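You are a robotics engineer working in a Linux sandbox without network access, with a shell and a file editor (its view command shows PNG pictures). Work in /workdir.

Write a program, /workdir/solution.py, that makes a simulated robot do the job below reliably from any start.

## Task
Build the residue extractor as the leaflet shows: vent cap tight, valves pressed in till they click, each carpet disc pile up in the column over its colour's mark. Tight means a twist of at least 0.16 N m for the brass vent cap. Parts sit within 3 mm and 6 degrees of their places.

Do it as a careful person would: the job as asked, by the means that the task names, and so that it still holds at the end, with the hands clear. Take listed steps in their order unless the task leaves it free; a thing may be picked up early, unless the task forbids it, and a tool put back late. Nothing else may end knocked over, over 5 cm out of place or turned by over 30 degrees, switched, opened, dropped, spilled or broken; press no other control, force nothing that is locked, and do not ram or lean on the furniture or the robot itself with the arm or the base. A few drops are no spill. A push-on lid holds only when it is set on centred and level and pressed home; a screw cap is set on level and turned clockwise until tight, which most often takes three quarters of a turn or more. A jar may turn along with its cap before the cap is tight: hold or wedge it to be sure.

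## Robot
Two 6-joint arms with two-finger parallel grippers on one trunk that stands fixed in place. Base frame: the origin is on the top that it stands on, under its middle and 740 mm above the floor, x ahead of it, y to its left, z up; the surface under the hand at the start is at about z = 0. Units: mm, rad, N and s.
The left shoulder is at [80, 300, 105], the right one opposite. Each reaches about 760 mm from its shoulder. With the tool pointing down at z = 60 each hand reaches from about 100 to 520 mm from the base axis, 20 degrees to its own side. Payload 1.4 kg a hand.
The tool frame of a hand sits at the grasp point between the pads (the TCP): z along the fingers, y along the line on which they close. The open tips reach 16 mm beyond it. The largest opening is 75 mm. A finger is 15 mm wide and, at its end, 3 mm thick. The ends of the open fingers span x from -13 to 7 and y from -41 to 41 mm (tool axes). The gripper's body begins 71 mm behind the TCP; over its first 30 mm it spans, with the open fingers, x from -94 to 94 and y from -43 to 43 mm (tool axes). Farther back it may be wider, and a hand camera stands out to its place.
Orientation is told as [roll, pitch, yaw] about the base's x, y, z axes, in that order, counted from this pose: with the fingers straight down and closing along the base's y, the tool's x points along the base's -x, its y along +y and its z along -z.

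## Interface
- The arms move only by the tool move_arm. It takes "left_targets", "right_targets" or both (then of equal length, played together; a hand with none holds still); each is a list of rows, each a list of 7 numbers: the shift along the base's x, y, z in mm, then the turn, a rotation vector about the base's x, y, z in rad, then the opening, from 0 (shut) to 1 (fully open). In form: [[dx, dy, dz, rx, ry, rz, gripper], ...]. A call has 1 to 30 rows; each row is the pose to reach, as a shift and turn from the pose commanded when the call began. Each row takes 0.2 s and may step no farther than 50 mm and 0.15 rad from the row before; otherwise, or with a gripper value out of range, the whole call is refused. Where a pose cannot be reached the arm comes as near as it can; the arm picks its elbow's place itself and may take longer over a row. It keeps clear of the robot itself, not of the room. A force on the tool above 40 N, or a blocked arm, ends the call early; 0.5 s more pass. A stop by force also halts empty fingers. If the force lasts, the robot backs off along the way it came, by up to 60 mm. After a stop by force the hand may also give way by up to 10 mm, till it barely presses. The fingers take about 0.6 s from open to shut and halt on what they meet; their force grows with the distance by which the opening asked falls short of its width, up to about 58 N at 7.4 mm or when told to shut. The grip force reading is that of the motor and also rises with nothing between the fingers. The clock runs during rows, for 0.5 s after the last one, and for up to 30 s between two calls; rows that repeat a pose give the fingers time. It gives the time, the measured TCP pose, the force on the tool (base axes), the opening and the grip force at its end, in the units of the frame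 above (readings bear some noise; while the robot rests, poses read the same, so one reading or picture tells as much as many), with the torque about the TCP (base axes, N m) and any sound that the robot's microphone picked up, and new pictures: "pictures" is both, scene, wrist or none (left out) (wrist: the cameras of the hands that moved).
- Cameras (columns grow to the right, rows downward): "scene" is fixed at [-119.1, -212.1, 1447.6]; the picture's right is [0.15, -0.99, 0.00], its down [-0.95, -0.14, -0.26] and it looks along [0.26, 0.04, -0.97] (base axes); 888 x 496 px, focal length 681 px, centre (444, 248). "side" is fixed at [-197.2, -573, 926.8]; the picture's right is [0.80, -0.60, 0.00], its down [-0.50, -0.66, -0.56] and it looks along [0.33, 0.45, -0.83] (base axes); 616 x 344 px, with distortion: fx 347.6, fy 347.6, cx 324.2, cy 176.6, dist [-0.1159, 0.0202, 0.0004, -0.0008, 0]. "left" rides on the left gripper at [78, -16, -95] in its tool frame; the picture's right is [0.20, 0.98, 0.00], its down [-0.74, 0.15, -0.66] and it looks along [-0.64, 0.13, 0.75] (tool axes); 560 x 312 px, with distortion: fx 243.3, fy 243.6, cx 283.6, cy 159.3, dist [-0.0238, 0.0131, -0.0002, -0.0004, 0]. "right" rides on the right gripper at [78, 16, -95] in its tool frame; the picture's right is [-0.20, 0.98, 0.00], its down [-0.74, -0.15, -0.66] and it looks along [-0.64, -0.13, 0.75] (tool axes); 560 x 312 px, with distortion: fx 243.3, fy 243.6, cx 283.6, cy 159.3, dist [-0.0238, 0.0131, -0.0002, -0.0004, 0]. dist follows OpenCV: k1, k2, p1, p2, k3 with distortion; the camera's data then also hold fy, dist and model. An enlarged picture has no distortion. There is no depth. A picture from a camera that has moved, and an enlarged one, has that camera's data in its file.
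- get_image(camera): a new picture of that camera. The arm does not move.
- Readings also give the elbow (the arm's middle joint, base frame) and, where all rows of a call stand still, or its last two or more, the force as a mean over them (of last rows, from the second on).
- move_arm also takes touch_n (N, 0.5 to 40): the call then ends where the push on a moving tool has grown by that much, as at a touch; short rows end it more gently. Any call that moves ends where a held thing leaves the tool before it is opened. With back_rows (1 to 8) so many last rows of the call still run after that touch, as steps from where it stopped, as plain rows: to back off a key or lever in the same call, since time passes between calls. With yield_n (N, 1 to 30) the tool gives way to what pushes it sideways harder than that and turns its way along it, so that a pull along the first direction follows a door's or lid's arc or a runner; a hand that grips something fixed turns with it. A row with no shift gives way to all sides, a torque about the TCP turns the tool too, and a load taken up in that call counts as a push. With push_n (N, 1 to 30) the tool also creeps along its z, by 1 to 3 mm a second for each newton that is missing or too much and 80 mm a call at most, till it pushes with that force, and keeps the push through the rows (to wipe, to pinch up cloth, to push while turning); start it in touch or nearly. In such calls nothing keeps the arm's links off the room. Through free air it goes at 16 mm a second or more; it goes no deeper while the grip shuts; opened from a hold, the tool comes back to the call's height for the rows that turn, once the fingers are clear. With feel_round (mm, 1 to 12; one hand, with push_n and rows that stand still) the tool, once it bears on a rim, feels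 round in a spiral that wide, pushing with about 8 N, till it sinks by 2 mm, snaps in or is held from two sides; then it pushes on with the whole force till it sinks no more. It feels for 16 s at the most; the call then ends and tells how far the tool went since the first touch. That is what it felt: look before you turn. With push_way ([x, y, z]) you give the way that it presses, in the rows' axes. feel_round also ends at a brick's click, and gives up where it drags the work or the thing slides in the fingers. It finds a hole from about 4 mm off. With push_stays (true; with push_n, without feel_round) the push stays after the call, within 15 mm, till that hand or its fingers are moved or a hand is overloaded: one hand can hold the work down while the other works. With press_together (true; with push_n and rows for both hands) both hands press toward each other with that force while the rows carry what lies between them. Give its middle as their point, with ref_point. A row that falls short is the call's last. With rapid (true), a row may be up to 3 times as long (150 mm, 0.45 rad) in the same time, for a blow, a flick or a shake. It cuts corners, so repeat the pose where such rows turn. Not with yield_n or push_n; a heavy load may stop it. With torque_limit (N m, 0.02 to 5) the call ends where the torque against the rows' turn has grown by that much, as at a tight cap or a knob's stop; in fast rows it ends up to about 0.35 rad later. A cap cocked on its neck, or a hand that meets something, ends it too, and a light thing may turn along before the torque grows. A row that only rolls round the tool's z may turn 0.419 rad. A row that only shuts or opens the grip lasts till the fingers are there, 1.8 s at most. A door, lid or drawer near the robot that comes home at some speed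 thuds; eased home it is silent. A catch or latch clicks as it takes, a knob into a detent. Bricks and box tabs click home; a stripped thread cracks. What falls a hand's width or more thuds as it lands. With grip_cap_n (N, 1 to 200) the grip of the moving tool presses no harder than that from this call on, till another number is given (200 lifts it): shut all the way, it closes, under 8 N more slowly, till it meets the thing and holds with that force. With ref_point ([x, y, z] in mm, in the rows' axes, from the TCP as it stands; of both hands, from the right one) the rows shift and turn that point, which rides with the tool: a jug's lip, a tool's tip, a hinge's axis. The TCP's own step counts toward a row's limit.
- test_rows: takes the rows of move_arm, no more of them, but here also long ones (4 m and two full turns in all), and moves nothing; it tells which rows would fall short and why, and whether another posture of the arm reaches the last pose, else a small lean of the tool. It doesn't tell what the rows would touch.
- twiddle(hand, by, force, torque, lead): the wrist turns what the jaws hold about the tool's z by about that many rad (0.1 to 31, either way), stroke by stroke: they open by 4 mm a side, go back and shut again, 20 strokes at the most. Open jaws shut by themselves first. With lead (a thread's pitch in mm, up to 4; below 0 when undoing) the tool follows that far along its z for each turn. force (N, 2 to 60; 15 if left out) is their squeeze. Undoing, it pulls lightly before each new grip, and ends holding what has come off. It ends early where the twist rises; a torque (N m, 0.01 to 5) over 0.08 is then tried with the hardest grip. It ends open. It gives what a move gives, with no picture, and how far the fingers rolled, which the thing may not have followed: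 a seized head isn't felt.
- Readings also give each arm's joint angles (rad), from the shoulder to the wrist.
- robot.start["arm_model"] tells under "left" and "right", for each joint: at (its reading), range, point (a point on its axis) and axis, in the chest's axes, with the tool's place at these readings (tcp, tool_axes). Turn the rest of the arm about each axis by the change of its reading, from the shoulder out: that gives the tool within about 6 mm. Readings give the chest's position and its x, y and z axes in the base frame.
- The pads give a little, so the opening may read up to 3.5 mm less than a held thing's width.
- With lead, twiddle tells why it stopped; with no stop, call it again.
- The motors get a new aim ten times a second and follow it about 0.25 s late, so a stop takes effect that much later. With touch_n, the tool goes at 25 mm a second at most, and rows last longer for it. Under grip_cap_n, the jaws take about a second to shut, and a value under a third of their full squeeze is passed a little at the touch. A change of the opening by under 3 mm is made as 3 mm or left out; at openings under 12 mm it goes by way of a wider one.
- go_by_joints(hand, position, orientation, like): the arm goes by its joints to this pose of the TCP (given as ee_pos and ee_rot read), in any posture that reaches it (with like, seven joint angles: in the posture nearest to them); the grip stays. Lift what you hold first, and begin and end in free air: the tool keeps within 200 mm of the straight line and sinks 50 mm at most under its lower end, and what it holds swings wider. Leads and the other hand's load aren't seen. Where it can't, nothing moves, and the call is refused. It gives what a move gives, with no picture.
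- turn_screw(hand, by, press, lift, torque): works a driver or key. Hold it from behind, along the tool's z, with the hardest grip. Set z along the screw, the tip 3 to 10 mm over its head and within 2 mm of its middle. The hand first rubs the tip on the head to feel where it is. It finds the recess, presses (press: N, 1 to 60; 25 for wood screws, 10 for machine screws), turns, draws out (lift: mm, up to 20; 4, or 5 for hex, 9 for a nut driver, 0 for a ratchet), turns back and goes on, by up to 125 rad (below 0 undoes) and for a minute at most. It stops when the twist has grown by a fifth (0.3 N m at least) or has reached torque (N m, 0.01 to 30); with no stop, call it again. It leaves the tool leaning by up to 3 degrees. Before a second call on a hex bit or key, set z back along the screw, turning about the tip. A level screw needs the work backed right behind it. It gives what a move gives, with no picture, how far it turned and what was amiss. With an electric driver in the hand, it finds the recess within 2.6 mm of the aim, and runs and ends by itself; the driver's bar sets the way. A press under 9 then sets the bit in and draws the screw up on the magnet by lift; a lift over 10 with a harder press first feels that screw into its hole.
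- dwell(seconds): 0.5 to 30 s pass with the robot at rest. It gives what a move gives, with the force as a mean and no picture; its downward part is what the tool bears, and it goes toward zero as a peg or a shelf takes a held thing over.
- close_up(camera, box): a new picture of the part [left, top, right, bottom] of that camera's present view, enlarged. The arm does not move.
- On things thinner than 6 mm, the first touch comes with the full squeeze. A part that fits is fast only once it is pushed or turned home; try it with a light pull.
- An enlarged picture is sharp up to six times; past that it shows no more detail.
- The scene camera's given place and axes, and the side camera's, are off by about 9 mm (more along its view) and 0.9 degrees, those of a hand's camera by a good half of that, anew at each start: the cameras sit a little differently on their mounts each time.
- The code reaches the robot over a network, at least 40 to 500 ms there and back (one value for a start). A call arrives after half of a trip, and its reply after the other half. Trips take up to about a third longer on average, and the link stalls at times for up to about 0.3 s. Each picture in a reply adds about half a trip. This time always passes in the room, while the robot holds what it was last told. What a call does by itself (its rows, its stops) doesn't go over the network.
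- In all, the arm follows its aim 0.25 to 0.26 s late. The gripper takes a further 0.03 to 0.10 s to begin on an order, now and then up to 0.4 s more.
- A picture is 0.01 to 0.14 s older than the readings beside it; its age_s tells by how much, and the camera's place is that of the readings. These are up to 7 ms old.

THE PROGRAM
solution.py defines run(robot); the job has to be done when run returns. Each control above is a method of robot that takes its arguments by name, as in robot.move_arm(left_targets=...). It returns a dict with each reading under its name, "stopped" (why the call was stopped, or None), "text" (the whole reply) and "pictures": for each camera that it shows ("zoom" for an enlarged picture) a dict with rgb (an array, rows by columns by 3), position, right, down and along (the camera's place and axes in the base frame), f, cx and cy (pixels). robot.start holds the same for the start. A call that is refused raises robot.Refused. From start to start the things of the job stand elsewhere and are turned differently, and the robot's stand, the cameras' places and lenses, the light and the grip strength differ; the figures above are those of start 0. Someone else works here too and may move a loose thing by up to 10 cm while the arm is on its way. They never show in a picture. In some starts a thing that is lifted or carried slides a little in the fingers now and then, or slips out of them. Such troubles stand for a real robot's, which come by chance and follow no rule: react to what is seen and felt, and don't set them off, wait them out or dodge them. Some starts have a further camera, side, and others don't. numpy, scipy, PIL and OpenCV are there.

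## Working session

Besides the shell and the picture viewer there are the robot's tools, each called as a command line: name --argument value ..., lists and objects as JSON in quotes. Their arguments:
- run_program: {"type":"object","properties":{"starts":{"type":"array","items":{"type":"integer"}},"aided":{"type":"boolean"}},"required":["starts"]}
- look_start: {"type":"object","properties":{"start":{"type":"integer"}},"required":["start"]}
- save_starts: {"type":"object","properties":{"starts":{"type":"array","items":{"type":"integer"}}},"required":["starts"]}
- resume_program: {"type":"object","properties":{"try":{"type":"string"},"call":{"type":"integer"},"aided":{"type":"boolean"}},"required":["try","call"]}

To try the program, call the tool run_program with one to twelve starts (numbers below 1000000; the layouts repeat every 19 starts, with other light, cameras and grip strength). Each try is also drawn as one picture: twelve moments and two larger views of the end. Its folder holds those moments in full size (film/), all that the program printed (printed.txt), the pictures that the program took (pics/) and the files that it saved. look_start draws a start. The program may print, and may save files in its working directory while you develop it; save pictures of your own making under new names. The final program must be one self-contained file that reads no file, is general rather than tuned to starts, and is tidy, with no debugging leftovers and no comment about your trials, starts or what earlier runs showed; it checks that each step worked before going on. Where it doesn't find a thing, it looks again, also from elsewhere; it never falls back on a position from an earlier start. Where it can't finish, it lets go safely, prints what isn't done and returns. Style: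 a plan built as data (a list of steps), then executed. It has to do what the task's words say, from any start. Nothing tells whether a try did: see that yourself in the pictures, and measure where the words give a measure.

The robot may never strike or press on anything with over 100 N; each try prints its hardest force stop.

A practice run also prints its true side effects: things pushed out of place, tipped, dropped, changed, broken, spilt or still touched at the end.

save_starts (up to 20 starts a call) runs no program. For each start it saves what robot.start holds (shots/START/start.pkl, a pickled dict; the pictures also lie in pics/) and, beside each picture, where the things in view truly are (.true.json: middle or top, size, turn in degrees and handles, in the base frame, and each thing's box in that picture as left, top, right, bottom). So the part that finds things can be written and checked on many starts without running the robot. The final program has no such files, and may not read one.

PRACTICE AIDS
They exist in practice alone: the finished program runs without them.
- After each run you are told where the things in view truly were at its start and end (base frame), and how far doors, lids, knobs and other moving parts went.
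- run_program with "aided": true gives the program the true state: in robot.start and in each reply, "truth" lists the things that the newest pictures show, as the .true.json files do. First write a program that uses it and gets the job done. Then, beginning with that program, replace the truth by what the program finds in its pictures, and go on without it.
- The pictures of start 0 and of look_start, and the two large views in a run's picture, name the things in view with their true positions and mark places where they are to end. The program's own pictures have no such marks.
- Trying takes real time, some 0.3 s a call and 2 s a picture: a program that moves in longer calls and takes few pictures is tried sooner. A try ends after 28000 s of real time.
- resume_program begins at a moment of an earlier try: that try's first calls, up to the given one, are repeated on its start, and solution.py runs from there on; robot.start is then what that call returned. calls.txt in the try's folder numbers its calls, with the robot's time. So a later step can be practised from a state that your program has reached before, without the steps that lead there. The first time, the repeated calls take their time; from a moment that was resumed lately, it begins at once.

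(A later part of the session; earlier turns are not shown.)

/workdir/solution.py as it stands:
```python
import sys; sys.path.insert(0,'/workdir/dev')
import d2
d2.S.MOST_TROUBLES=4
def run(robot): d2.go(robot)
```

```bash
cd /workdir/src; cat p7_hand.py p8_planner.py
```

```text
# ------------------------------------------------------------ driving an arm

WEIGHTS = {"rack": 0.8, "lid": 1.6, "cap": 0.4}


class Trouble(Exception):
    """A step that did not go as it should."""


class Hand:
    """One arm with its gripper and camera.

    The joints stick and trail their aim. So the aim leads each joint by its
    friction band while it moves, and returns to the band's middle at rest.
    """

    BAND = np.array([0.009, 0.018, 0.019, 0.02, 0.019, 0.014])
    RESPONSE = np.array([0.38, 0.55, 0.55, 0.33, 0.33, 0.38])
    STIFFNESS = np.array([80.0, 80.0, 80.0, 10.0, 10.0, 10.0]) * 1000

    def __init__(self, cell, name):
        self.cell, self.name, self.side = cell, name, SIDES[name]
        start = cell.robot.start
        self.wrist = Wrist(cell.filter, self.side, self.read_joints(start))
        self.camera = Node(cell.filter, camera_pose(start["pictures"][name]),
                           [4.5] * 3 + [0.005] * 3, self.wrist, (0, 0, 0))
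        self.lens = View(start["pictures"][name], self.camera)
        self.leads = np.array([-self.BAND, self.BAND])
        self.aim, self.squeeze = None, None
        self.load, self.load_width = None, 0.0
        self.read(start)
        self.grip = self.opening

    def read_joints(self, reply):
        """Joint angles, from their coarse readings sharpened by the tool's pose."""
        a, b, _, c, d, e, f = reply[self.name + "_joint angles"]
        joints = np.array([-self.side * a, b, c, d, -self.side * (e - np.pi / 2), -self.side * f])
        axes = Rotation.from_euler("xyz", reply[self.name + "_ee_rot"]).as_matrix() @ FINGERS_DOWN
        told, pose = frame(reply[self.name + "_ee_pos"], axes), tool_pose(self.side, joints)
        weights = np.repeat([0.006, 1.0], 3)
        slopes = joint_twists(self.side, joints, pose[:3, 3]) * weights[:, None]
        miss = twist_between(pose, told, pose[:3, 3]) * weights
        return joints + np.linalg.solve(slopes.T @ slopes + np.eye(6), slopes.T @ miss)

    def read(self, reply):
        self.wrist.read(self.read_joints(reply))
        self.opening = float(reply[self.name + "_opening"])

    @property
    def pose(self):
        return self.wrist.pose

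    @property
    def joints(self):
        return self.wrist.angles

    @property
    def fingers(self):
        return finger_shape(round(max(self.opening, self.load_width), 1)).solids.moved(self.pose).grown(0.7)

    @property
    def solids(self):
        balls = [link_balls(joint_frames(self.side, self.joints)), carry_balls(self.pose, palm_balls(self.side))]
        return Solids.join([self.fingers, ball_solids(np.vstack(balls))])

    @property
    def load_balls(self):
        return self.load and carry_balls(self.load.local, self.load.shape.balls)

    @property
    def sag(self):
        return self.sag_at(self.joints)

    def sag_at(self, joints):
        if not self.load:
            return np.zeros(6)
        return self.bias(joints, UP * WEIGHTS.get(self.load.kind, 0.1), carry(self.load.local, self.load.middle))

    @property
    def rest_aim(self):
        return self.wrist.joints + self.leads.mean(0) + self.sag

    def take_aim(self):
        """Tells the arm to stay where it is, after which its aim is known."""
        self.aim = self.rest_aim
        pose = tool_pose(self.side, self.aim)
        angles = Rotation.from_matrix(pose[:3, :3] @ FINGERS_DOWN).as_euler("xyz")
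        self.cell.call("go_by_joints", hand=self.name, position=pose[:3, 3].tolist(),
                       orientation=angles.tolist())

    def send(self, aims, **options):
        """Runs through the joint aims, a row each, split where a row is too long."""
        if self.aim is None:
            self.take_aim()
        stops, last = [], tool_pose(self.side, self.aim)
        for start, end in zip([self.aim, *aims], aims):
            for count in itertools.count(1):
                part = [start + (end - start) * (i + 1) / count for i in range(count)]
                poses = [tool_pose(self.side, aim) for aim in part]
                steps = np.array([twist_between(a, b, a[:3, 3]) for a, b in zip([last, *poses], poses)])
                if norm(steps[:, :3], axis=1).max() < 48 and norm(steps[:, 3:], axis=1).max() < 0.145:
                    break
            stops, last = stops + list(zip(part, poses)), poses[-1]
        if self.squeeze:
            options["grip_cap_n"] = self.squeeze
        for first in range(0, len(stops), 30):
            batch, origin = stops[first:first + 30], tool_pose(self.side, self.aim)
            rows = [self.row(origin, pose, self.grip) for _, pose in batch]
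            reply = self.cell.call("move_arm", **{self.name + "_targets": rows}, **options)
            self.aim = batch[-1][0]
            if reply["stopped"]:
                self.aim = self.wrist.joints
                raise Trouble(f"the {self.name} arm was stopped: {reply['stopped']}")
        return reply

    def permits(self, path, opening):
        """Whether the robot, which keeps clear of itself, would let the arm follow some joint angles."""
        if self.aim is None:
            self.take_aim()
        path = [self.wrist.reading_for(joints) for joints in path[:12]]
        aloft = np.r_[path[0][0], 0.0, 1.3, 1.0, 0.0, path[0][5]]
        lead_in = [*np.linspace(self.aim, aloft, 7)[1:], *np.linspace(aloft, path[0], 7)[1:-1]]
        origin = tool_pose(self.side, self.aim)
        rows = [self.row(origin, tool_pose(self.side, joints), opening) for joints in lead_in + path]
        text = self.cell.call("test_rows", **{self.name + "_targets": rows})["text"]
        short = re.search(r"fall short: row ([\d, ]+)", text)
        return not short or int(short[1].split()[-1]) <= len(lead_in)

    @staticmethod
    def row(origin, pose, opening):
        return [*twist_between(origin, pose, origin[:3, 3]).tolist(), min(1.0, opening / FULL_OPENING)]

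    def bias(self, joints, force, point=(0, 0, 0)):
        """The shift of the aim that makes a point in the tool frame push with a force."""
        place = carry(tool_pose(self.side, joints), point)
        return joint_twists(self.side, joints, place)[:3].T @ force / self.STIFFNESS

    def glide(self, path, hold=3, free=True, force=None, point=(0, 0, 0), relax=True):
        """Follows true joint angles and comes to rest at the last of them."""
        path = [self.wrist.reading_for(joints) for joints in path]
        aims, way, last = [], np.zeros(6), self.wrist.joints
        for joints in path:
            moving = np.abs(joints - last) > 0.0008
            way, last = np.where(moving, np.sign(joints - last), way), np.where(moving, joints, last)
            aims.append(joints + self.leads.mean(0) + way * (self.leads[1] - self.leads[0]) / 2)
        aims += [aims[-1]] * (hold - 1) + [path[-1] + self.leads.mean(0)] * relax
        if force is not None:
            aims = [aim + self.bias(aim, force, point) for aim in aims]
        reply = self.send([aim + self.sag_at(aim) for aim in aims])
        if free and np.abs(path[-1] - self.wrist.joints).max() > 0.08:
            self.aim = None
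            raise Trouble(f"the {self.name} arm did not get where it was sent")
        if free and hold >= 3:
            self.learn(way, 0.45 * np.clip(path[-1] - self.wrist.joints, -0.012, 0.012))
        return reply

    def line(self, *targets, step=8.0):
        """Joint angles along straight lines through tool poses."""
        poses = []
        for start, end in zip([self.pose, *targets], targets):
            twists = spaced(np.zeros(6), twist_between(start, end, start[:3, 3]), [step] * 3 + [step / 120] * 3)
            poses += [nudged(start, twist, start[:3, 3]) for twist in twists]
        path = solve_joints(self.side, np.array(poses))
        if joint_room(path).min() < 0:
            raise Trouble(f"the {self.name} arm cannot keep to a straight line")
        return path

    def pulse(self, change):
        """A brief tug that moves stuck joints by a small, bounded amount."""
        way, before = np.sign(change), self.wrist.joints
        tug = np.where(way > 0, self.leads[1], self.leads[0]) + way * 0.003 + change / self.RESPONSE
        self.send([np.where(way != 0, before + self.sag + tug, self.rest_aim), self.rest_aim + change])
        short = (change - (self.wrist.joints - before)) / self.RESPONSE
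        self.learn(way, 0.7 * np.clip(short, -0.016, 0.016))

    def learn(self, way, shift):
        """Shifts the edges of the friction bands that the joints just ran on."""
        self.leads += shift * np.array([way < 0, way > 0]) + 0.4 * shift * np.array([way > 0, way < 0])
        middle, half = self.leads.mean(0), (self.leads[1] - self.leads[0]) / 2
        self.leads = np.clip(middle, -0.04, 0.04) + np.outer([-1, 1], np.clip(half, 0.6 * self.BAND, 1.7 * self.BAND))

    def small_step(self, point, twist, scales):
        """The joint change for a small twist about a point. It moves as few joints as
        will put the tool's turn right, since each one that comes unstuck lands a little off."""
        slopes = scales @ joint_twists(self.side, self.joints, point)
        wanted, best = scales @ twist, (math.inf, None)
        for used in map(np.array, itertools.product((0, 1), repeat=6)):
            part = slopes * used
            change = np.linalg.solve(part.T @ part + np.eye(6) * 100, part.T @ wanted)
            cost = np.sum((part @ change - wanted) ** 2) + np.sum((part * (0.0007 + 0.2 * np.abs(change))) ** 2)
            best = min(best, (cost + 100 * change @ change, change), key=lambda item: item[0])
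        if np.abs(slopes @ best[1] - wanted)[3:].max() < 0.9:
            return best[1]
        change = np.linalg.solve(slopes.T @ slopes + np.eye(6) * 30, slopes.T @ wanted)
        return change / max(1.0, np.abs(change).max() / 0.15)

    def steer(self, miss, scales, tries=7):
        """Nudges the arm till the scaled twist that miss() gives is within one.
        Tells whether it had to move at all."""
        for attempt in range(tries):
            point, twist = miss()
            if np.abs(scales @ twist).max() < 1:
                return attempt > 0
            change = self.small_step(point, twist, scales)
            if np.abs(change).max() > 0.016:
                self.glide([self.joints + change])
            elif change.any():
                self.pulse(change)
        return True

    def set_fingers(self, opening, squeeze=None):
        self.grip, self.squeeze = opening, squeeze or self.squeeze
        if self.aim is None:
            self.take_aim()
        return self.send([self.aim] * 2)
# ---------------------------------------------------------------- planning

class Room:
    """A convex outline on the table, within which there is known to be no wall."""

    def __init__(self):
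        self.corners, self.walls = np.zeros((0, 2)), None

    def widen(self, places, radius=0.0):
        ways = np.array([(math.cos(angle), math.sin(angle)) for angle in np.arange(16) * np.pi / 8])
        rims = np.asarray(places)[:, None, :2] + np.reshape(radius, (-1, 1, 1)) * ways
        hull = ConvexHull(np.vstack([self.corners, *rims]))
        self.corners, self.walls = hull.points[hull.vertices], hull.equations

    def clearance(self, balls):
        return 25.0 - (balls[:, :2] @ self.walls[:, :2].T + self.walls[:, 2] + balls[:, 3:]).max()


class Space:
    """What one arm has to keep clear of, with the other arm as it stands or in given postures."""

    def __init__(self, cell, hand, without=(), ceiling=0.0, postures=()):
        self.hand, self.side, self.ground, self.room = hand, hand.side, ceiling, cell.room
        self.solids = Solids.join([STAND] + [thing.solids for thing in cell.things
                                             if thing not in without and thing is not hand.load])
        other = cell.other(hand)
        self.other = np.vstack([arm_balls(other.side, joints, other.opening) for joints in postures or [other.joints]])

    def gaps(self, joints, opening, load=None, limit=25.0, floor=True):
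        """How far the arm is from things, the floor, the robot's body, the other arm and the walls.
        A load is given as balls in the tool frame."""
        frames = joint_frames(self.side, joints)
        fingers = carry_balls(frames[-1], finger_balls(round(opening)))
        palm, links = carry_balls(frames[-1], palm_balls(self.side)), link_balls(frames)
        groups = [fingers, palm, links[5:]] + ([] if load is None else [carry_balls(frames[-1], load)])
        things, balls = limit, np.vstack(groups)
        for group in groups:
            things = self.solids.clearance(group, things)
        low = balls if floor else palm
        hand = np.vstack([fingers[::3] + [0, 0, 0, 6], palm])
        body = ball_gap(hand, np.vstack([KEEP_OUT, links[:6], self.other[:3]])) + 7
        other = ball_gap(np.vstack([hand, links[4:]]), self.other[3:]) - 22
        return np.minimum(limit, [things, (low[:, 2] - low[:, 3]).min() - self.ground, body, other,
                                  self.room.clearance(balls)])

    def clearance(self, joints, opening, load=None, limit=25.0, floor=True):
        return self.gaps(joints, opening, load, limit, floor).min() if joint_room(joints) > 0 else -math.inf

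    def headroom(self, tool, opening, load=None, least=0.0):
        """The height, from the least on, to which the tool should rise straight to be well clear."""
        best, most = least, -math.inf
        for rise in least + np.arange(0, 101, 10):
            joints = solve_joints(self.side, shifted(tool, UP * rise))
            if joint_room(joints) < 0.05:
                break
            gaps = self.gaps(joints, opening, load, 12.0)
            if gaps[2:].min() < 0.8 and rise > least or gaps[0] < min(most, 0.8) - 1:
                break
            if gaps[:2].min() > most + 1:
                best, most = rise, gaps[:2].min()
        return best

    def route(self, start, goal, opening, load=None):
        """Joint waypoints from start to goal, well clear of everything, or None."""
        if joint_room(goal) < 0:
            return None
        ends = [(tool_pose(self.side, joints)[:3, 3], self.gaps(joints, opening, load)) for joints in (start, goal)]
        tightest = min(0.0, joint_room(start))

        @lru_cache(maxsize=None)
        def is_clear(a, b, margin):
            for joints in spaced(a, b, (0.03, 0.035, 0.04, 0.06, 0.08, 0.15)):
                place = tool_pose(self.side, joints)[:3, 3]
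                needs = np.min([gaps - 1.5 + 0.15 * norm(place - end) for end, gaps in ends], axis=0)
                if (joint_room(joints) < tightest
                        or (self.gaps(joints, opening, load, margin) < np.minimum(needs, margin)).any()):
                    return False
            return True

        def raised(joints):
            yield joints
            for lift in (0.12, 0.25, 0.45, 0.7):
                yield joints - np.eye(6)[1] * lift
                yield np.clip(joints + lift * np.array([0, -1.2, 0.5, 0.2, 0, 0]), JOINT_LOW + 0.1, JOINT_HIGH - 0.1)

        routes = [[start, a, b, goal] for a in raised(start) for b in raised(goal)]
        routes += [[start, a, np.r_[a[0], FOLDED[1:]], np.r_[b[0], FOLDED[1:]], b, goal]
                   for _, a, b, _ in routes]
        routes.sort(key=lambda way: norm(np.diff(way, axis=0) * [1, 1, 1, 0.6, 0.6, 0.4], axis=1).sum())
        for margin in (24.0, 10.0):
            for way in routes:
                legs = [(tuple(a), tuple(b)) for a, b in zip(way, way[1:]) if norm(b - a) > 1e-6]
                if all(is_clear(a, b, margin) for a, b in sorted(legs, key=lambda leg: math.dist(*leg))):
                    return [np.array(b) for _, b in legs]
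        return None


FOLDED = np.array([0.0, -0.55, 2.15, 0.9, 0.0, 0.0])
PARKED, PARTS_HEIGHT = 0.6, 75.0


def posture_cost(joints):
    room = joint_room(joints)
    cost = (8 * np.maximum(0, 0.3 - room) ** 2 + 0.25 * joints[..., 4] ** 2 + 0.06 * joints[..., 5] ** 2
            + 2 * np.maximum(0, 0.9 - joints[..., 2]) ** 2)
    return np.where(room > 0.08, cost, math.inf)


VIEWPOINTS = np.array([
    turn(2, bearing) @ turn(1, math.radians(dip)) @ turn(0, roll) @ frame((-distance, 0, 0))
    @ frame(axes=[[0, 0, 1], [-1, 0, 0], [0, -1, 0]]) @ turn(0, -0.22)
    for bearing in np.arange(0, 6.28, 0.35) for dip in (23, 35, 48, 61, 74, 87)
    for roll in np.arange(0, 6.28, 0.524) for distance in (250, 320, 400, 500)])


def vantages(hand, point):
    """Joint angles from which a hand's camera sees a point past the fingers, its places, and costs."""
    tools = shifted(VIEWPOINTS, point) @ inverse(hand.camera.local)
    joints, sights = solve_joints(hand.side, tools), VIEWPOINTS[:, :3, 3]
    costs = posture_cost(joints) + 0.15 * np.abs(joints - hand.joints).max(1) + norm(sights, axis=1) / 400
    costs[tools[:, 2, 3] < PARTS_HEIGHT + 40] = math.inf
    return joints, point + sights, np.nan_to_num(costs, nan=math.inf, posinf=math.inf)


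def from_above(joints, ways):
    """A preference for vantages that look down steeply."""
    return 4 * np.maximum(0, 0.86 - ways[:, 2])
```

```bash
cd /workdir/src; cat p9_cell.py; cat ../dev/d2.py; cat ../dev/build.py
```

```text
# -------------------------------------------------------------- the work cell

LEAST_MERIT = {"vial": 0.33, "base": 0.36, "plate": 0.36, "strip": 0.45}
DOUBT = np.array([4.0, 4.0, 4.0, 0.04, 0.04, 0.04])


class Thing(Node):
    """A part or a fixture on the table, and the directions from which it has been seen."""

    def __init__(self, estimator, kind, pose, sigmas):
        self.kind, self.sights, self.misses, self.pile = kind, [], 0, None
        super().__init__(estimator, pose, sigmas, None, self.shape.middle)

    @property
    def shape(self):
        return SHAPES[self.kind]

    @property
    def solids(self):
        return self.shape.solids.moved(self.pose)

    @property
    def points(self):
        return carry(self.pose, self.shape.balls[:, :3])

    @property
    def small(self):
        return self.kind in RESTING_TILTS

    @property
    def held(self):
        return isinstance(self.parent, Wrist)

    @property
    def confirmed(self):
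        """Whether it was put where it is, or has been seen from two sides, once from near by."""
        return bool(self.parent) or any(angle_between(a, b) > 0.3 and min(norm(a), norm(b)) < 560
                                        for a, b in itertools.combinations(self.sights, 2))


class Cell:
    """The robot, its cameras and what is known of the things around it."""

    def __init__(self, robot):
        self.robot, self.filter, self.room, self.sounds = robot, Filter(), Room(), ""
        self.things = [Thing(self.filter, "foot", frame(arm_root(side) * [1, 1, 0]), [0.6] * 3 + [0.003] * 3)
                       for side in SIDES.values()]
        self.hands = [Hand(self, name) for name in SIDES]
        self.lenses = {hand.name: hand.lens for hand in self.hands}
        self.fixed = [name for name in ("scene", "side") if name in robot.start["pictures"]]
        for name in self.fixed:
            picture = robot.start["pictures"][name]
            self.lenses[name] = View(picture, Node(self.filter, camera_pose(picture), [7, 7, 10] + [0.012] * 3))
        for lens in self.lenses.values():
            lens.camera.white = table_white(lens, self.blockers(lens))
        for hand in self.hands:
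            balls = np.vstack([arm_balls(hand.side, hand.joints, hand.opening), np.r_[arm_root(hand.side), 200]])
            self.room.widen(balls, balls[:, 3])

    def other(self, hand):
        return self.hands[1 - self.hands.index(hand)]

    def all_of(self, *kinds):
        return [thing for thing in self.things if thing.kind in kinds]

    def call(self, name, **arguments):
        try:
            reply = getattr(self.robot, name)(**arguments)
        except self.robot.Refused as refusal:
            raise Trouble(f"{name} was refused: {refusal}") from None
        self.sounds += "".join(line for line in reply["text"].splitlines() if line.startswith("heard"))
        for hand in self.hands:
            if hand.name + "_ee_pos" in reply:
                hand.read(reply)
        return reply

    def picture(self, name, box=None):
        if box is None:
            return View(self.call("get_image", camera=name)["pictures"][name], self.lenses[name].camera)
        reply = self.call("close_up", camera=name, box=[float(edge) for edge in box])
        return View(reply["pictures"]["zoom"], self.lenses[name].camera)

    def zoom(self, name, points, margin=0.0):
        """A picture enlarged to hold the points and a margin (mm) around them."""
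        lens = self.lenses[name]
        pixels = np.clip(lens.project(points)[0], 0, lens.size)
        pad = margin * lens.scale(np.mean(points, 0))
        share = np.clip(((np.ptp(pixels, axis=0) + 2 * pad) / lens.size).max(), 0.18, 1)
        half = lens.size * share / 2
        middle = np.clip((pixels.min(0) + pixels.max(0)) / 2, half, lens.size - half)
        box = np.clip(np.r_[middle - half, middle + half], 0, np.tile(lens.size, 2))
        return self.picture(name, box if share < 0.85 else None)

    def blockers(self, view, but=(), slack=0.0):
        """The solids that may stand between a camera and some things."""
        groups = [STAND.pick(STAND.heights(view.eye[None]).max(0)[:, 0] > 100).grown(slack / 2)]
        groups += [thing.solids.grown(0.3) for thing in self.things if thing not in but]
        for hand in self.hands:
            if hand.camera is view.camera:
                groups += [hand.fingers, ball_solids(link_balls(joint_frames(hand.side, hand.joints))[:9])]
            else:
                groups.append(hand.solids.grown(slack))
        return Solids.join(groups)

    def share_in_sight(self, view, thing):
        """How much of a thing's outline a view has in sight."""
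        whole = Trace(view, thing.shape, thing.pose, NOTHING, 2.0, 100, cropped=False)
        seen = view.inside(whole.pixels) & ~self.blockers(view, [thing]).hide(whole.points, view.eye)
        return seen.sum() / max(len(whole), 20)

    def fit(self, view, thing, doubt=0.0):
        prior = self.filter.relation(thing, view.camera, thing.centre)[1] + np.diag(np.square(doubt * DOUBT))
        return fit_shape(view, thing.shape, thing.pose, prior, self.blockers(view, [thing]))

    def observe(self, view, thing, least=0.0):
        """Fits a thing in a view. A convincing fit goes into the filter, and its merit is returned.
        If a wider search does clearly better, the filter was too sure of itself."""
        near, wide = self.fit(view, thing), self.fit(view, thing, 1.0)
        fit = wide if wide.merit > max(near.merit + 0.07, 0.44) else near
        if fit.merit < max(least, LEAST_MERIT.get(thing.kind, 0.4)) or fit.count < 25 or fit.surprise > 45:
            return 0.0
        if fit is wide:
            self.filter.loosen(thing.slot, np.minimum(thing.sigmas, DOUBT))
            if view.camera.parent:
                view.camera.parent.loosen()
        self.filter.absorb(thing, view.camera, thing.shape, fit)
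        thing.sights = thing.sights[-12:] + [view.eye - thing.centre]
        return fit.merit

    def take_bearings(self, view):
        """Corrects a camera by the large things in its view: all at once, then the clearest first."""
        shares = {thing: self.share_in_sight(view, thing) for thing in self.things
                  if not thing.small and not thing.held}
        order = sorted((thing for thing in shares if shares[thing] > 0.3),
                       key=lambda thing: (thing.kind in ("foot", "strip", "leaflet"), -shares[thing]))
        if len(order) > 1:
            group, anchor = Group(order), order[0]
            prior = self.filter.relation(anchor, view.camera, carry(anchor.pose, group.middle))[1]
            if np.trace(prior[:3, :3]) > 16:
                fit = fit_shape(view, group, anchor.pose, 1.5 * prior, self.blockers(view, order), 5)
                if fit.merit > 0.25 and fit.count > 50:
                    self.filter.absorb(anchor, view.camera, group, fit, 3.0)
        return [thing for thing in order if self.observe(view, thing)]

    def find_fingers(self, hand, view):
        """Corrects the mount of a hand's camera by where it sees the fingers."""
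        shape = finger_shape(round(hand.opening, 1))
        prior = self.filter.relation(hand.wrist, hand.camera, carry(hand.pose, shape.middle))[1]
        fit = fit_shape(view, shape, hand.pose, prior, NOTHING)
        if fit.support > 0.6:
            self.filter.absorb(hand.wrist, hand.camera, shape, fit)

    def travel(self, hand, goal, opening=None, ceiling=0.0):
        """Takes the arm through free air to the given joint angles."""
        width = hand.opening if hand.load else max(hand.opening, opening or 0)
        way = Space(self, hand, ceiling=ceiling).route(hand.joints, goal, width, hand.load_balls)
        if way is None:
            raise Trouble(f"no free path for the {hand.name} arm")
        if opening is not None:
            hand.grip = opening
        path = [hand.joints]
        for joints in way:
            path += list(spaced(path[-1], joints, 0.11))
            path.insert(-1, joints + 0.25 * (path[-2] - joints))
        hand.glide(path[1:] or [goal])

    def parking(self, hand, swivel=PARKED):
        """The folded posture that is turned outward as far as asked, or as the walls allow."""
        for angle in np.arange(swivel, -0.6, -0.1):
            joints = np.r_[hand.side * angle, FOLDED[1:]]
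            if self.room.clearance(arm_balls(hand.side, joints, FULL_OPENING)) > 25:
                break
        return joints

    def park(self, hand, swivel=PARKED):
        goal = self.parking(hand, swivel)
        if np.abs(hand.joints - goal).max() > 0.11:
            self.travel(hand, goal, ceiling=PARTS_HEIGHT)

    def face(self, hand, targets, preference=from_above, postures=()):
        """Takes a hand to where its camera sees most of some points, and tells whether it could."""
        space, point = Space(self, hand, ceiling=PARTS_HEIGHT, postures=postures), targets.mean(0)
        screens = Solids.join([STAND, self.other(hand).solids] + [thing.solids for thing in self.things if not thing.small])
        joints, eyes, costs = vantages(hand, point)
        costs = costs + preference(joints, (eyes - point) / norm(eyes - point, axis=1, keepdims=True))
        found = []
        for index in np.argsort(costs)[:400]:
            if costs[index] == math.inf or len(found) > 2 and costs[index] > sorted(found)[2][0]:
                break
            hidden = screens.hide(targets + unit(eyes[index] - point) * 3, eyes[index]).mean()
            if hidden < 0.7 and space.clearance(joints[index], FULL_OPENING) > 20:
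                found.append((costs[index] + 3 * hidden, index))
        for _, index in sorted(found)[:3]:
            if Space(self, hand, ceiling=PARTS_HEIGHT).route(hand.joints, joints[index], FULL_OPENING):
                self.travel(hand, joints[index], FULL_OPENING, PARTS_HEIGHT)
                return True
        return False
from d1 import *
import d1
traced(S.Scout,'recheck','complete','doubt'); traced(S.Scout,'read_marks',result=True)
traced(S.Porter,'set_down','set_aside','back_off','write_off','recover')
traced(S.Fitter,'insert','line_up','clearing_trip'); traced(S.Fitter,'enter','verify','stroke','watchers',result=True)
def wrap(cls,name):
    def deco(g):
        fn=getattr(cls,name); setattr(cls,name,functools.wraps(fn)(lambda *a,**k:g(fn,*a,**k)))
    return deco
def deg(v): return np.degrees(v).round(1)
@wrap(S.Porter,'pick')
def _(fn,self,t):
    say('  PICK',t.hand,t.thing,'final' if t.final else 'to '+fmt(t.put.part),'lean',round(math.degrees(t.grip.lean)),'h',t.grip.height,'cost',t.take.cost,t.put.cost); return fn(self,t)
@wrap(S.Porter,'pinch')
def _(fn,self,h,t,g,sq):
    try: return fn(self,h,t,g,sq)
    finally: say('    pinch',h.opening,'of',g.width,'F',d1.TAP.last.get(h.name+'_finger_force'))
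@wrap(S.Hand,'steer')
def _(fn,self,miss,scales,*a):
    e=miss()[1]; n=d1.TAP.n; r=fn(self,miss,scales,*a); f=miss()[1]; say('    steer',e[:3].round(1),deg(e[3:]),'->',f[:3].round(1),'in',d1.TAP.n-n); return r
@wrap(S.Fitter,'look_at')
def _(fn,self,names,seat,t,*a):
    r=fn(self,names,seat,t,*a); a_,l,d=self.placing(seat,t); say('    placing',t.kind,'aside',a_,'lean',math.degrees(l),'depth',d,'seen',[x.kind for x in r]); return r
@wrap(S.Fitter,'bear_down')
def _(fn,self,h,t,forces):
    p=h.pose; r=fn(self,h,t,forces); say('    pushed',(h.pose-p)[:3,3],self.cell.sounds); return r
@wrap(S.Job,'advance')
def _(fn,self):
    T=d1.TAP; os.makedirs('cp',exist_ok=True)
    if self.plan:
        pickle.dump(self,open(f'cp/{T.n:04d}.pkl','wb'))
        if 'cmp' not in T.__dict__: T.cmp=1; say('missing',self.scout.missing()); compare(self.cell,start_number())
        say('=====',next((s.title for s in self.open_steps()),'END'),'cpu',time.process_time())
        if STOP(self): return False
    try:
        if not self.plan:
            if not self.tidy: self.fitter.porter.recover(); self.tidy=True
            self.scout.survey(); self.plan=make_plan(self.scout.read_marks()); return True
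        return fn(self)
    except Trouble as e: say('  TROUBLE',str(e)); raise
STOP=lambda job:False
def go(robot,resume=None,finish=True):
    tap=Tap(robot)
    try:
        if resume: job=pickle.load(open(resume,'rb')); job.cell.robot=tap; tap.cmp=1
        else: job=Job(tap)
        try: job.work()
        finally:
            if finish: job.finish()
    except Exception: say(traceback.format_exc()); print(traceback.format_exc()[-300:])
    finally: tap.dump()
import glob,sys
def source(): return '\n\n'.join(open(f).read() for f in sorted(glob.glob('/workdir/src/p*.py'),key=lambda f:int(f.split('/p')[-1].split('_')[0])))
if __name__=='__main__':
    open('/workdir/dev/S.py','w').write(source())
    if len(sys.argv)>1: open('/workdir/solution.py','w').write(source())
```

```bash
cd /workdir/src; cat p1_geometry.py p3_parts.py p5_body.py
```

```text
"""Builds the residue extractor with two soft-jointed arms.

Every part has a wire-and-solid model. Fitting those models to the edges in
the pictures feeds one Kalman filter, which holds the poses of the parts, of
the cameras and the errors of the joint readings. The job is a list of steps;
for each of them a grasp and a path are searched in that picture of the table,
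and the hand camera steers the last millimetres and checks the outcome.
Lengths are in mm, angles in rad, poses are 4 x 4 matrices in the base frame.
"""
import itertools
import math
import re
from dataclasses import dataclass, replace
from functools import cached_property, lru_cache, partial
from types import SimpleNamespace

import cv2
import numpy as np
from scipy.linalg import eigh
from scipy.spatial import ConvexHull
from scipy.spatial.transform import Rotation

norm = np.linalg.norm
UP = np.array([0.0, 0.0, 1.0])


# ---------------------------------------------------------------- geometry

def frame(place=(0, 0, 0), axes=None):
    pose = np.eye(4)
    pose[:3, 3] = place
    if axes is not None:
        pose[:3, :3] = axes
    return pose


def turn(axis, angle):
    """The pose that turns about x, y or z (axis 0, 1 or 2)."""
    pose, i, j = np.eye(4), (axis + 1) % 3, (axis + 2) % 3
    pose[i, i] = pose[j, j] = math.cos(angle)
    pose[j, i] = math.sin(angle)
    pose[i, j] = -pose[j, i]
    return pose


def inverse(pose):
    return frame(-pose[:3, :3].T @ pose[:3, 3], pose[:3, :3].T)


def carry(pose, points):
    return np.asarray(points, float) @ pose[:3, :3].T + pose[:3, 3]


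def shifted(pose, offset):
    return frame(offset) @ pose


def unit(vector):
    return np.asarray(vector, float) / (norm(vector) + 1e-12)


def rotation(vector):
    return cv2.Rodrigues(np.array(vector, float))[0]


def rotation_vector(axes):
    return Rotation.from_matrix(axes).as_rotvec()


def swing(start, end):
    """The smallest rotation that takes one direction to another."""
    axis = np.cross(start, end)
    angle = math.atan2(norm(axis), np.dot(start, end))
    if norm(axis) < 1e-9:
        axis = np.cross(start, [0.6, 0.8, 0.01])
    return rotation(unit(axis) * angle)


def angle_between(a, b):
    return math.atan2(norm(np.cross(a, b)), np.dot(a, b))


def nudged(pose, twist, pivot):
    """The pose turned by twist[3:] about the pivot and shifted by twist[:3]."""
    axes = rotation(twist[3:])
    return frame(pivot + twist[:3] - axes @ pivot, axes) @ pose


def twist_between(start, end, pivot):
    """The twist about the pivot that nudges one pose into the other."""
    move = end @ inverse(start)
    return np.r_[carry(move, pivot) - pivot, rotation_vector(move[:3, :3])]


def cross_matrix(v):
    return np.array([[0, -v[2], v[1]], [v[2], 0, -v[0]], [-v[1], v[0], 0]])


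def spaced(start, end, step):
    """Evenly spaced points after start, up to and including end."""
    start, end = np.asarray(start, float), np.asarray(end, float)
    count = max(1, math.ceil(np.max(np.abs(end - start) / step)))
    return start + (end - start) * np.arange(1, count + 1)[:, None] / count


# -------------------------------------------------------------- kinematics

SIDES = {"left": 1, "right": -1}
FINGERS_DOWN = np.diag([-1.0, 1.0, -1.0])
JOINT_AXES = (2, 1, 1, 1, 0, 2)
LINKS = ((20, 0, 0), (0, 0, 264), (-60, 0, 245), (0, 0, 74), (0, 0, 0), (44, 0, 166.3))
JOINT_LOW = np.array([-2.583, -1.535, 0.035, -1.535, -1.535, -2.059])
JOINT_HIGH = np.array([2.583, 2.059, 3.054, 1.535, 1.535, 2.059])


def arm_root(side):
    return np.array([60.0, 300.0 * side, 105.0])


def joint_frames(side, joints):
    """The frame after each of the six joints, then that of the tool."""
    pose, frames = frame(arm_root(side)), []
    for axis, angle, link in zip(JOINT_AXES, joints, LINKS):
        pose = pose @ turn(axis, angle)
        frames.append(pose)
        pose = pose @ frame(link)
    return frames + [pose]


def tool_pose(side, joints):
    return joint_frames(side, joints)[-1]


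def joint_twists(side, joints, point):
    """How a point on the tool shifts and turns with each joint (6 x 6)."""
    frames = np.array(joint_frames(side, joints)[:6])
    axes = frames[range(6), :3, JOINT_AXES]
    return np.c_[np.cross(axes, point - frames[:, :3, 3]), axes].T


def solve_joints(side, poses):
    """Joint angles for one tool pose or an array of them; NaN out of reach."""
    axes = poses[..., :3, :3]
    wrist = poses[..., :3, 3] - axes @ LINKS[5] - arm_root(side)
    swivel = np.arctan2(wrist[..., 1], wrist[..., 0])
    cos, sin = np.cos(swivel)[..., None], np.sin(swivel)[..., None]
    ahead = cos * axes[..., 0, :] + sin * axes[..., 1, :]
    across = cos * axes[..., 1, :] - sin * axes[..., 0, :]
    pitch = (np.arctan2(ahead[..., 2], axes[..., 2, 2]) + 0.5) % (2 * np.pi) - 0.5
    out = np.hypot(wrist[..., 0], wrist[..., 1]) - LINKS[0][0] - LINKS[3][2] * np.sin(pitch)
    high = wrist[..., 2] - LINKS[3][2] * np.cos(pitch)
    upper, fore = LINKS[1][2], norm(LINKS[2])
    with np.errstate(invalid="ignore"):
        bend = np.arccos((out ** 2 + high ** 2 - upper ** 2 - fore ** 2) / (2 * upper * fore))
    shoulder = np.arctan2(out, high) - np.arctan2(fore * np.sin(bend), upper + fore * np.cos(bend))
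    elbow = bend - math.atan2(LINKS[2][0], LINKS[2][2])
    return np.stack([swivel, shoulder, elbow, pitch - shoulder - elbow,
                     -np.arcsin(np.clip(across[..., 2], -1, 1)),
                     np.arctan2(across[..., 0], across[..., 1])], axis=-1)


def joint_room(joints):
    """How far the joints are from their nearest stop; negative beyond it."""
    room = np.minimum(joints - JOINT_LOW, JOINT_HIGH - joints).min(axis=-1)
    return np.nan_to_num(room, nan=-1.0)
# ------------------------------------------------------------------- parts
# A part's frame lies in the middle of its underside, z up as it is installed.

STATIONS = (-60, -20, 20, 60)
SLAB, DECK = 6.6, 14.5
TANK_RIM = 86.7
STUB = (140.0, 0.0, 91.4)
RACK_FLOOR, RACK_RIM = 3.2, 24.8
LID_LIP, PORT_TOP = 8.0, 41.0
VALVE_SPIGOT, VALVE_TOP = 11.0, 34.0
CUP_FLOOR, CUP_RIM = 56.0, 66.5

TINTS = {"blue": (0.58, 0.66, 1), "yellow": (1, 0.81, 0.38), "red": (1, 0.48, 0.46), "green": (0.75, 1, 0.71),
         "teal": (0.4, 0.98, 1), "tan": (1, 0.86, 0.65), "orange": (1, 0.46, 0.2), "grey": (1, 1, 1)}
PILES = ("blue", "yellow", "red", "green")
NEUTRAL = ("white", "grey", "dark")


def base_shape():
    shape = Shape().block((-104.6, 165), (-67.3, 43.3), (0, DECK))
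    shape.block((96.2, 158), (-19.4, 19.4), (DECK, 49.2)).box((105, 150), (-38, -19), (DECK, 56))
    shape.frame_of_box((-96, 96), (-37, 37), (DECK, TANK_RIM))
    shape.rectangle((-90, 90), (-31, 31), TANK_RIM)
    for sign in (-1, 1):
        shape.box((-96, 96), (31 * sign, 37 * sign), (DECK, TANK_RIM), opaque=False)
        shape.box((90 * sign, 96 * sign), (-37, 37), (DECK, TANK_RIM), opaque=False)
    for x in STATIONS:
        shape.rectangle((x - 13.1, x + 13.1), (-62.1, -43.9), DECK)
        shape.flat_patch(tuple(TINTS) + NEUTRAL, (x - 9, x + 9), (-59, -48), DECK)
    shape.flat_patch(("dark", "grey"), (85, 160), (-64, -46), DECK)
    return shape.turned((6.6, 49.2), (6.6, 80), (3.8, 80), (3.8, STUB[2]), at=STUB[:2])


def rack_shape():
    shape = Shape().block((-88.9, 88.9), (-29.8, 29.8), (0, RACK_FLOOR))
    shape.block((-2.8, 2.8), (-13.4, 13.4), (RACK_FLOOR, 61.7))
    for x in STATIONS:
        shape.turned((14.7, RACK_FLOOR), (14.7, RACK_RIM), at=(x, 0))
        shape.rings((14.7, RACK_FLOOR), (14.7, RACK_RIM), (11.4, RACK_RIM), at=(x, 0))
    return shape.flat_patch(("orange", "red"), (-82, 82), (-24, 24), RACK_FLOOR)


def lid_shape():
    shape = Shape().block((-95.9, 95.9), (-36.9, 36.9), (LID_LIP, 13.5))
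    shape.block((-83.4, 83.4), (-13.8, 13.8), (13.5, 27.7)).box((-89, 89), (-30, 30), (0, LID_LIP))
    shape.rectangle((-89, 89), (-30, 30), 0)
    for x in STATIONS:
        shape.turned((7.7, 27.7), (7.7, PORT_TOP), at=(x, 0))
        shape.rings((7.7, 27.7), (7.7, PORT_TOP - 0.3), (5.3, PORT_TOP), at=(x, 0))
    return shape.flat_patch(("white",), (-90, 90), (-31, 31), 13.5)


def valve_shape():
    shape = Shape().turned((3.9, 1.5), (3.9, VALVE_SPIGOT), (9.4, VALVE_SPIGOT), (9.5, VALVE_TOP))
    shape.round_patch(("teal",), (9.5, 15), (9.5, 22), (9.5, 29))
    shape.round_patch(("teal",), (7, VALVE_TOP), facing=1).round_patch(("teal",), (7, VALVE_SPIGOT), facing=-1)
    return shape.rings((2.6, 0), (9.4, VALVE_SPIGOT), (9.6, 19), (9.5, VALVE_TOP), (4.5, VALVE_TOP))


def column_shape():
    shape = Shape().turned((3.4, 1), (3.4, 13), (9.5, 19), (9.5, 47.4), (14.4, 54.6), (14.4, CUP_RIM))
    shape.round_patch(("tan",), (9.5, 26), (9.5, 33)).round_patch(NEUTRAL, (14.4, 59), (14.4, 63))
    shape.round_patch(("white", "grey"), (12.8, CUP_RIM), facing=1)
    return shape.rings((2.5, 0), (9.5, 21.3), (9.5, 37.2), (14.4, 57), (14.4, CUP_RIM - 0.4),
                       (11.1, CUP_RIM))


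def vial_shape():
    shape = Shape().turned((11, 0), (11, 36.4), opaque=False).turned((11, 36.4), (11, 47.5))
    shape.turned((11, 47.5), (11, 56), opaque=False)
    shape.round_patch(NEUTRAL, (11, 12), (11, 24), (11, 42)).round_patch(NEUTRAL, (4, 56), (8, 56), facing=1)
    return shape.rings((11, 0), (11, 36.4), (11, 47.5), (11, 56))


def disc_shape():
    shape = Shape(0.65).turned((10.45, 0), (10.45, 2.5), (9.6, 2.5), (9.6, 12.5))
    shape.round_patch(PILES, (3, 12.5), (6.5, 12.5), facing=1)
    shape.round_patch(PILES + ("tan", "dark"), (9.6, 6), (9.6, 9.5))
    shape.round_patch(("tan",), (3, 0), (7, 0), facing=-1)
    return shape.rings((10.45, 0), (10.45, 2.5), (9.4, 12.6))


def cap_shape():
    shape = Shape().turned((13.7, 0), (13.6, 16.6))
    brass = ("yellow", "tan", "orange")
    shape.round_patch(brass, (6, 16.6), (11, 16.6), facing=1).round_patch(brass, (13.7, 4), (13.7, 10))
    shape.round_patch(brass, (9, 0), (12, 0), facing=-1)
    return shape.rings((13.7, 0), (13.7, 12.9), (13.5, 16.6), (10.5, 0), (5, 0))


def plate_shape():
    shape = Shape().block((-102.6, 102.6), (-50.2, 50.2), (0, SLAB))
    for at in itertools.product((-81, -27, 27, 81), (-28.2, 28.2)):
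        shape.turned((8.8, SLAB), (8.8, 19.6), at=at).rings((8.8, 19.6), (4.4, 19.6), at=at)
    return shape.flat_patch(("dark",), (-95, 95), (-12, 12), SLAB)


def strip_shape():
    shape = Shape().block((-102.6, 102.6), (-22.4, 22.4), (0, SLAB))
    for x in (-81, -27, 27, 81):
        shape.turned((7.9, SLAB), (7.9, 15.2), at=(x, 0)).rings((7.9, 15.2), at=(x, 0))
    return shape.flat_patch(("dark", "grey"), (-96, 96), (-17, 17), SLAB)


def leaflet_shape():
    """A board that leans back from its lower edge, with all that may be behind it."""
    board, shape = turn(1, -np.pi / 3), Shape()
    for corners in ([(300, 214), (0, 214), (0, -214), (300, -214)], [(96, 203), (96, -203)], [(7, 0), (272, 0)],
                    [(184, 203), (184, -203)], [(11, -17), (11, -184), (80, -184), (80, -17), (11, -17)]):
        shape.line(*carry(board, [(v, u, 0) for v, u in corners]))
    shape.flat_patch(("white", "grey", "tan"), (15, 85), (150, 195), 0, board)
    shape.flat_patch(("dark",), (14, 34), (-178, -150), 0, board)
    return shape.bulk([(x, y, z) for x, z in ((1, 0), (153, 264), (165, 264), (165, 0)) for y in (-215, 215)])


def foot_shape():
    shape = Shape().box((-35, 35), (-100, 100), (0, 2)).line((35, -92, 1), (35, 92, 1))
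    for sign in (-1, 1):
        shape.line((-28, 100 * sign, 1), (27, 100 * sign, 1))
    for at in itertools.product((-20, 20), (-90, -50, 50, 90)):
        shape.rings((2.8, 2), at=at)
    return shape


SHAPES = {"base": base_shape(), "rack": rack_shape(), "lid": lid_shape(), "valve": valve_shape(),
          "column": column_shape(), "vial": vial_shape(), "disc": disc_shape(), "cap": cap_shape(),
          "plate": plate_shape(), "strip": strip_shape(), "leaflet": leaflet_shape(),
          "foot": foot_shape()}
# ------------------------------------------------------- the robot's own body

FULL_OPENING = 75.0
FINGER_TIP, FINGER_FRONT = 15.5, 7.0


def finger_back(z):
    return np.interp(z, (-60, -50, -40, -20, 0, FINGER_TIP), (-96, -90, -66, -42, -20, -6))


def finger_thickness(z):
    return np.interp(z, (-60, -42, -12, FINGER_TIP), (27, 20, 7.7, 2.8))


@lru_cache(maxsize=64)
def finger_shape(opening):
    """The fingers as the hand's own camera sees them, in the tool frame."""
    tip, outer, knee = (5.8, 0.1, 14.3), (6.5, 2.8, 14.9), (6.6, 7.7, -13.4)
    heel, waist = (-6.4, 0.1, 14), [(6.6, 1.4, -13.4), (-29.2, 0.7, -13.4), (-29.2, 5, -13.4)]
    root = list(itertools.product((7, -70), (3, 28), (-62,)))
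    shape = Shape().box((-98, 12), (-43, 43), (-86, -61))
    for sign in (-1, 1):
        def placed(*corners):
            return (np.array(corners) + [0, opening / 2, 0]) * [1, sign, 1]
        shape.line(*placed((6.9, 19.7, -43), knee, outer, tip, heel, (-36.3, 0.8, -22)))
        shape.bulk(placed(tip, outer, knee, heel, (-6.4, 2.8, 14), *waist))
        shape.bulk(placed(knee, *waist, *root))
    return shape


@lru_cache(maxsize=64)
def finger_balls(opening):
    balls = []
    for z in (14, 11, 7.5, 3.5, -1, -6, -12, -19, -28, -38, -50):
        radius = finger_thickness(z) / 2
        back, front = finger_back(z) + radius, FINGER_FRONT - radius
        for x in (back, *spaced([back], [front], 2 * radius + 1)[:, 0]):
            balls += [(x, sign * (opening / 2 + radius), z, radius) for sign in (-1, 1)]
    return np.array(balls)


@lru_cache(maxsize=2)
def palm_balls(side):
    rail = [(x, y, -73, 16) for x in (-85, -64, -43, -22, -1) for y in (-31, -10, 10, 31)]
    motor = [(-44, 0, -105, 34), (-44, 0, -135, 34), (-86, 0, -98, 18), (-44, 0, -166, 40)]
    stalk = [(x, -side * x / 5, -121, 14) for x in (-5, 15, 35, 55)]
    return np.array(rail + motor + stalk + [(84, -17 * side, -108, 22)], float)


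def link_balls(frames):
    """Balls along the upper arm (first six) and the forearm."""
    upper = [(0, 0, 0, 48), (-4, 0, 50, 46)] + [(-4, 0, z, 38) for z in np.linspace(100, 264, 4)]
    fore = [(-60, 0, z, 38) for z in np.linspace(30, 245, 6)]
    return np.vstack([carry_balls(frames[1], np.array(upper)), carry_balls(frames[2], np.array(fore))])


def arm_balls(side, joints, opening):
    frames = joint_frames(side, joints)
    hand = np.vstack([palm_balls(side), finger_balls(round(opening))[::3] + [0, 0, 0, 4]])
    return np.vstack([link_balls(frames), carry_balls(frames[-1], hand)])


def ball_gap(one, other):
    apart = norm(one[:, None, :3] - other[:, :3], axis=2)
    return float((apart - one[:, 3:] - other[:, 3]).min())


def ball_solids(balls):
    """Solids that enclose the balls."""
    planes = np.repeat(Shape().box((-1, 1), (-1, 1), (-1, 1)).solids.planes, len(balls), axis=0)
    planes[..., 3] = -np.einsum("nfi,ni->nf", planes[..., :3], balls[:, :3]) - balls[:, 3:]
    return Solids(planes, balls * [1, 1, 1, 1.25], np.ones(len(balls), bool))


def stand_shape():
    """The trunk, which leans back, and the turrets of the arms."""
    shape = Shape().turned((48, 0), (48, 32), (36, 32), (30, 105))
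    for heights in ((100, 250), (250, 400), (400, 550), (550, 750)):
        shape.bulk([(x + 33 - z / 3, y, z) for x in (-22, 22) for y in (-22, 22) for z in heights])
    for side in SIDES.values():
        x, y, _ = arm_root(side)
        shape.turned((38, 0), (38, 50), (50, 60), (50, 145), at=(x, y))
    return shape


STAND = stand_shape().solids
KEEP_OUT = np.array([(60, 300 * side + y, 36.5, 42) for side in SIDES.values() for y in range(-72, 73, 24)]
                    + [(32 * math.cos(angle), 32 * math.sin(angle), 30, 30) for angle in np.arange(0, 6.2, 0.7)]
                    + [(0.38 * (72 - z), 0, z, 35) for z in range(60, 480, 30)])
```

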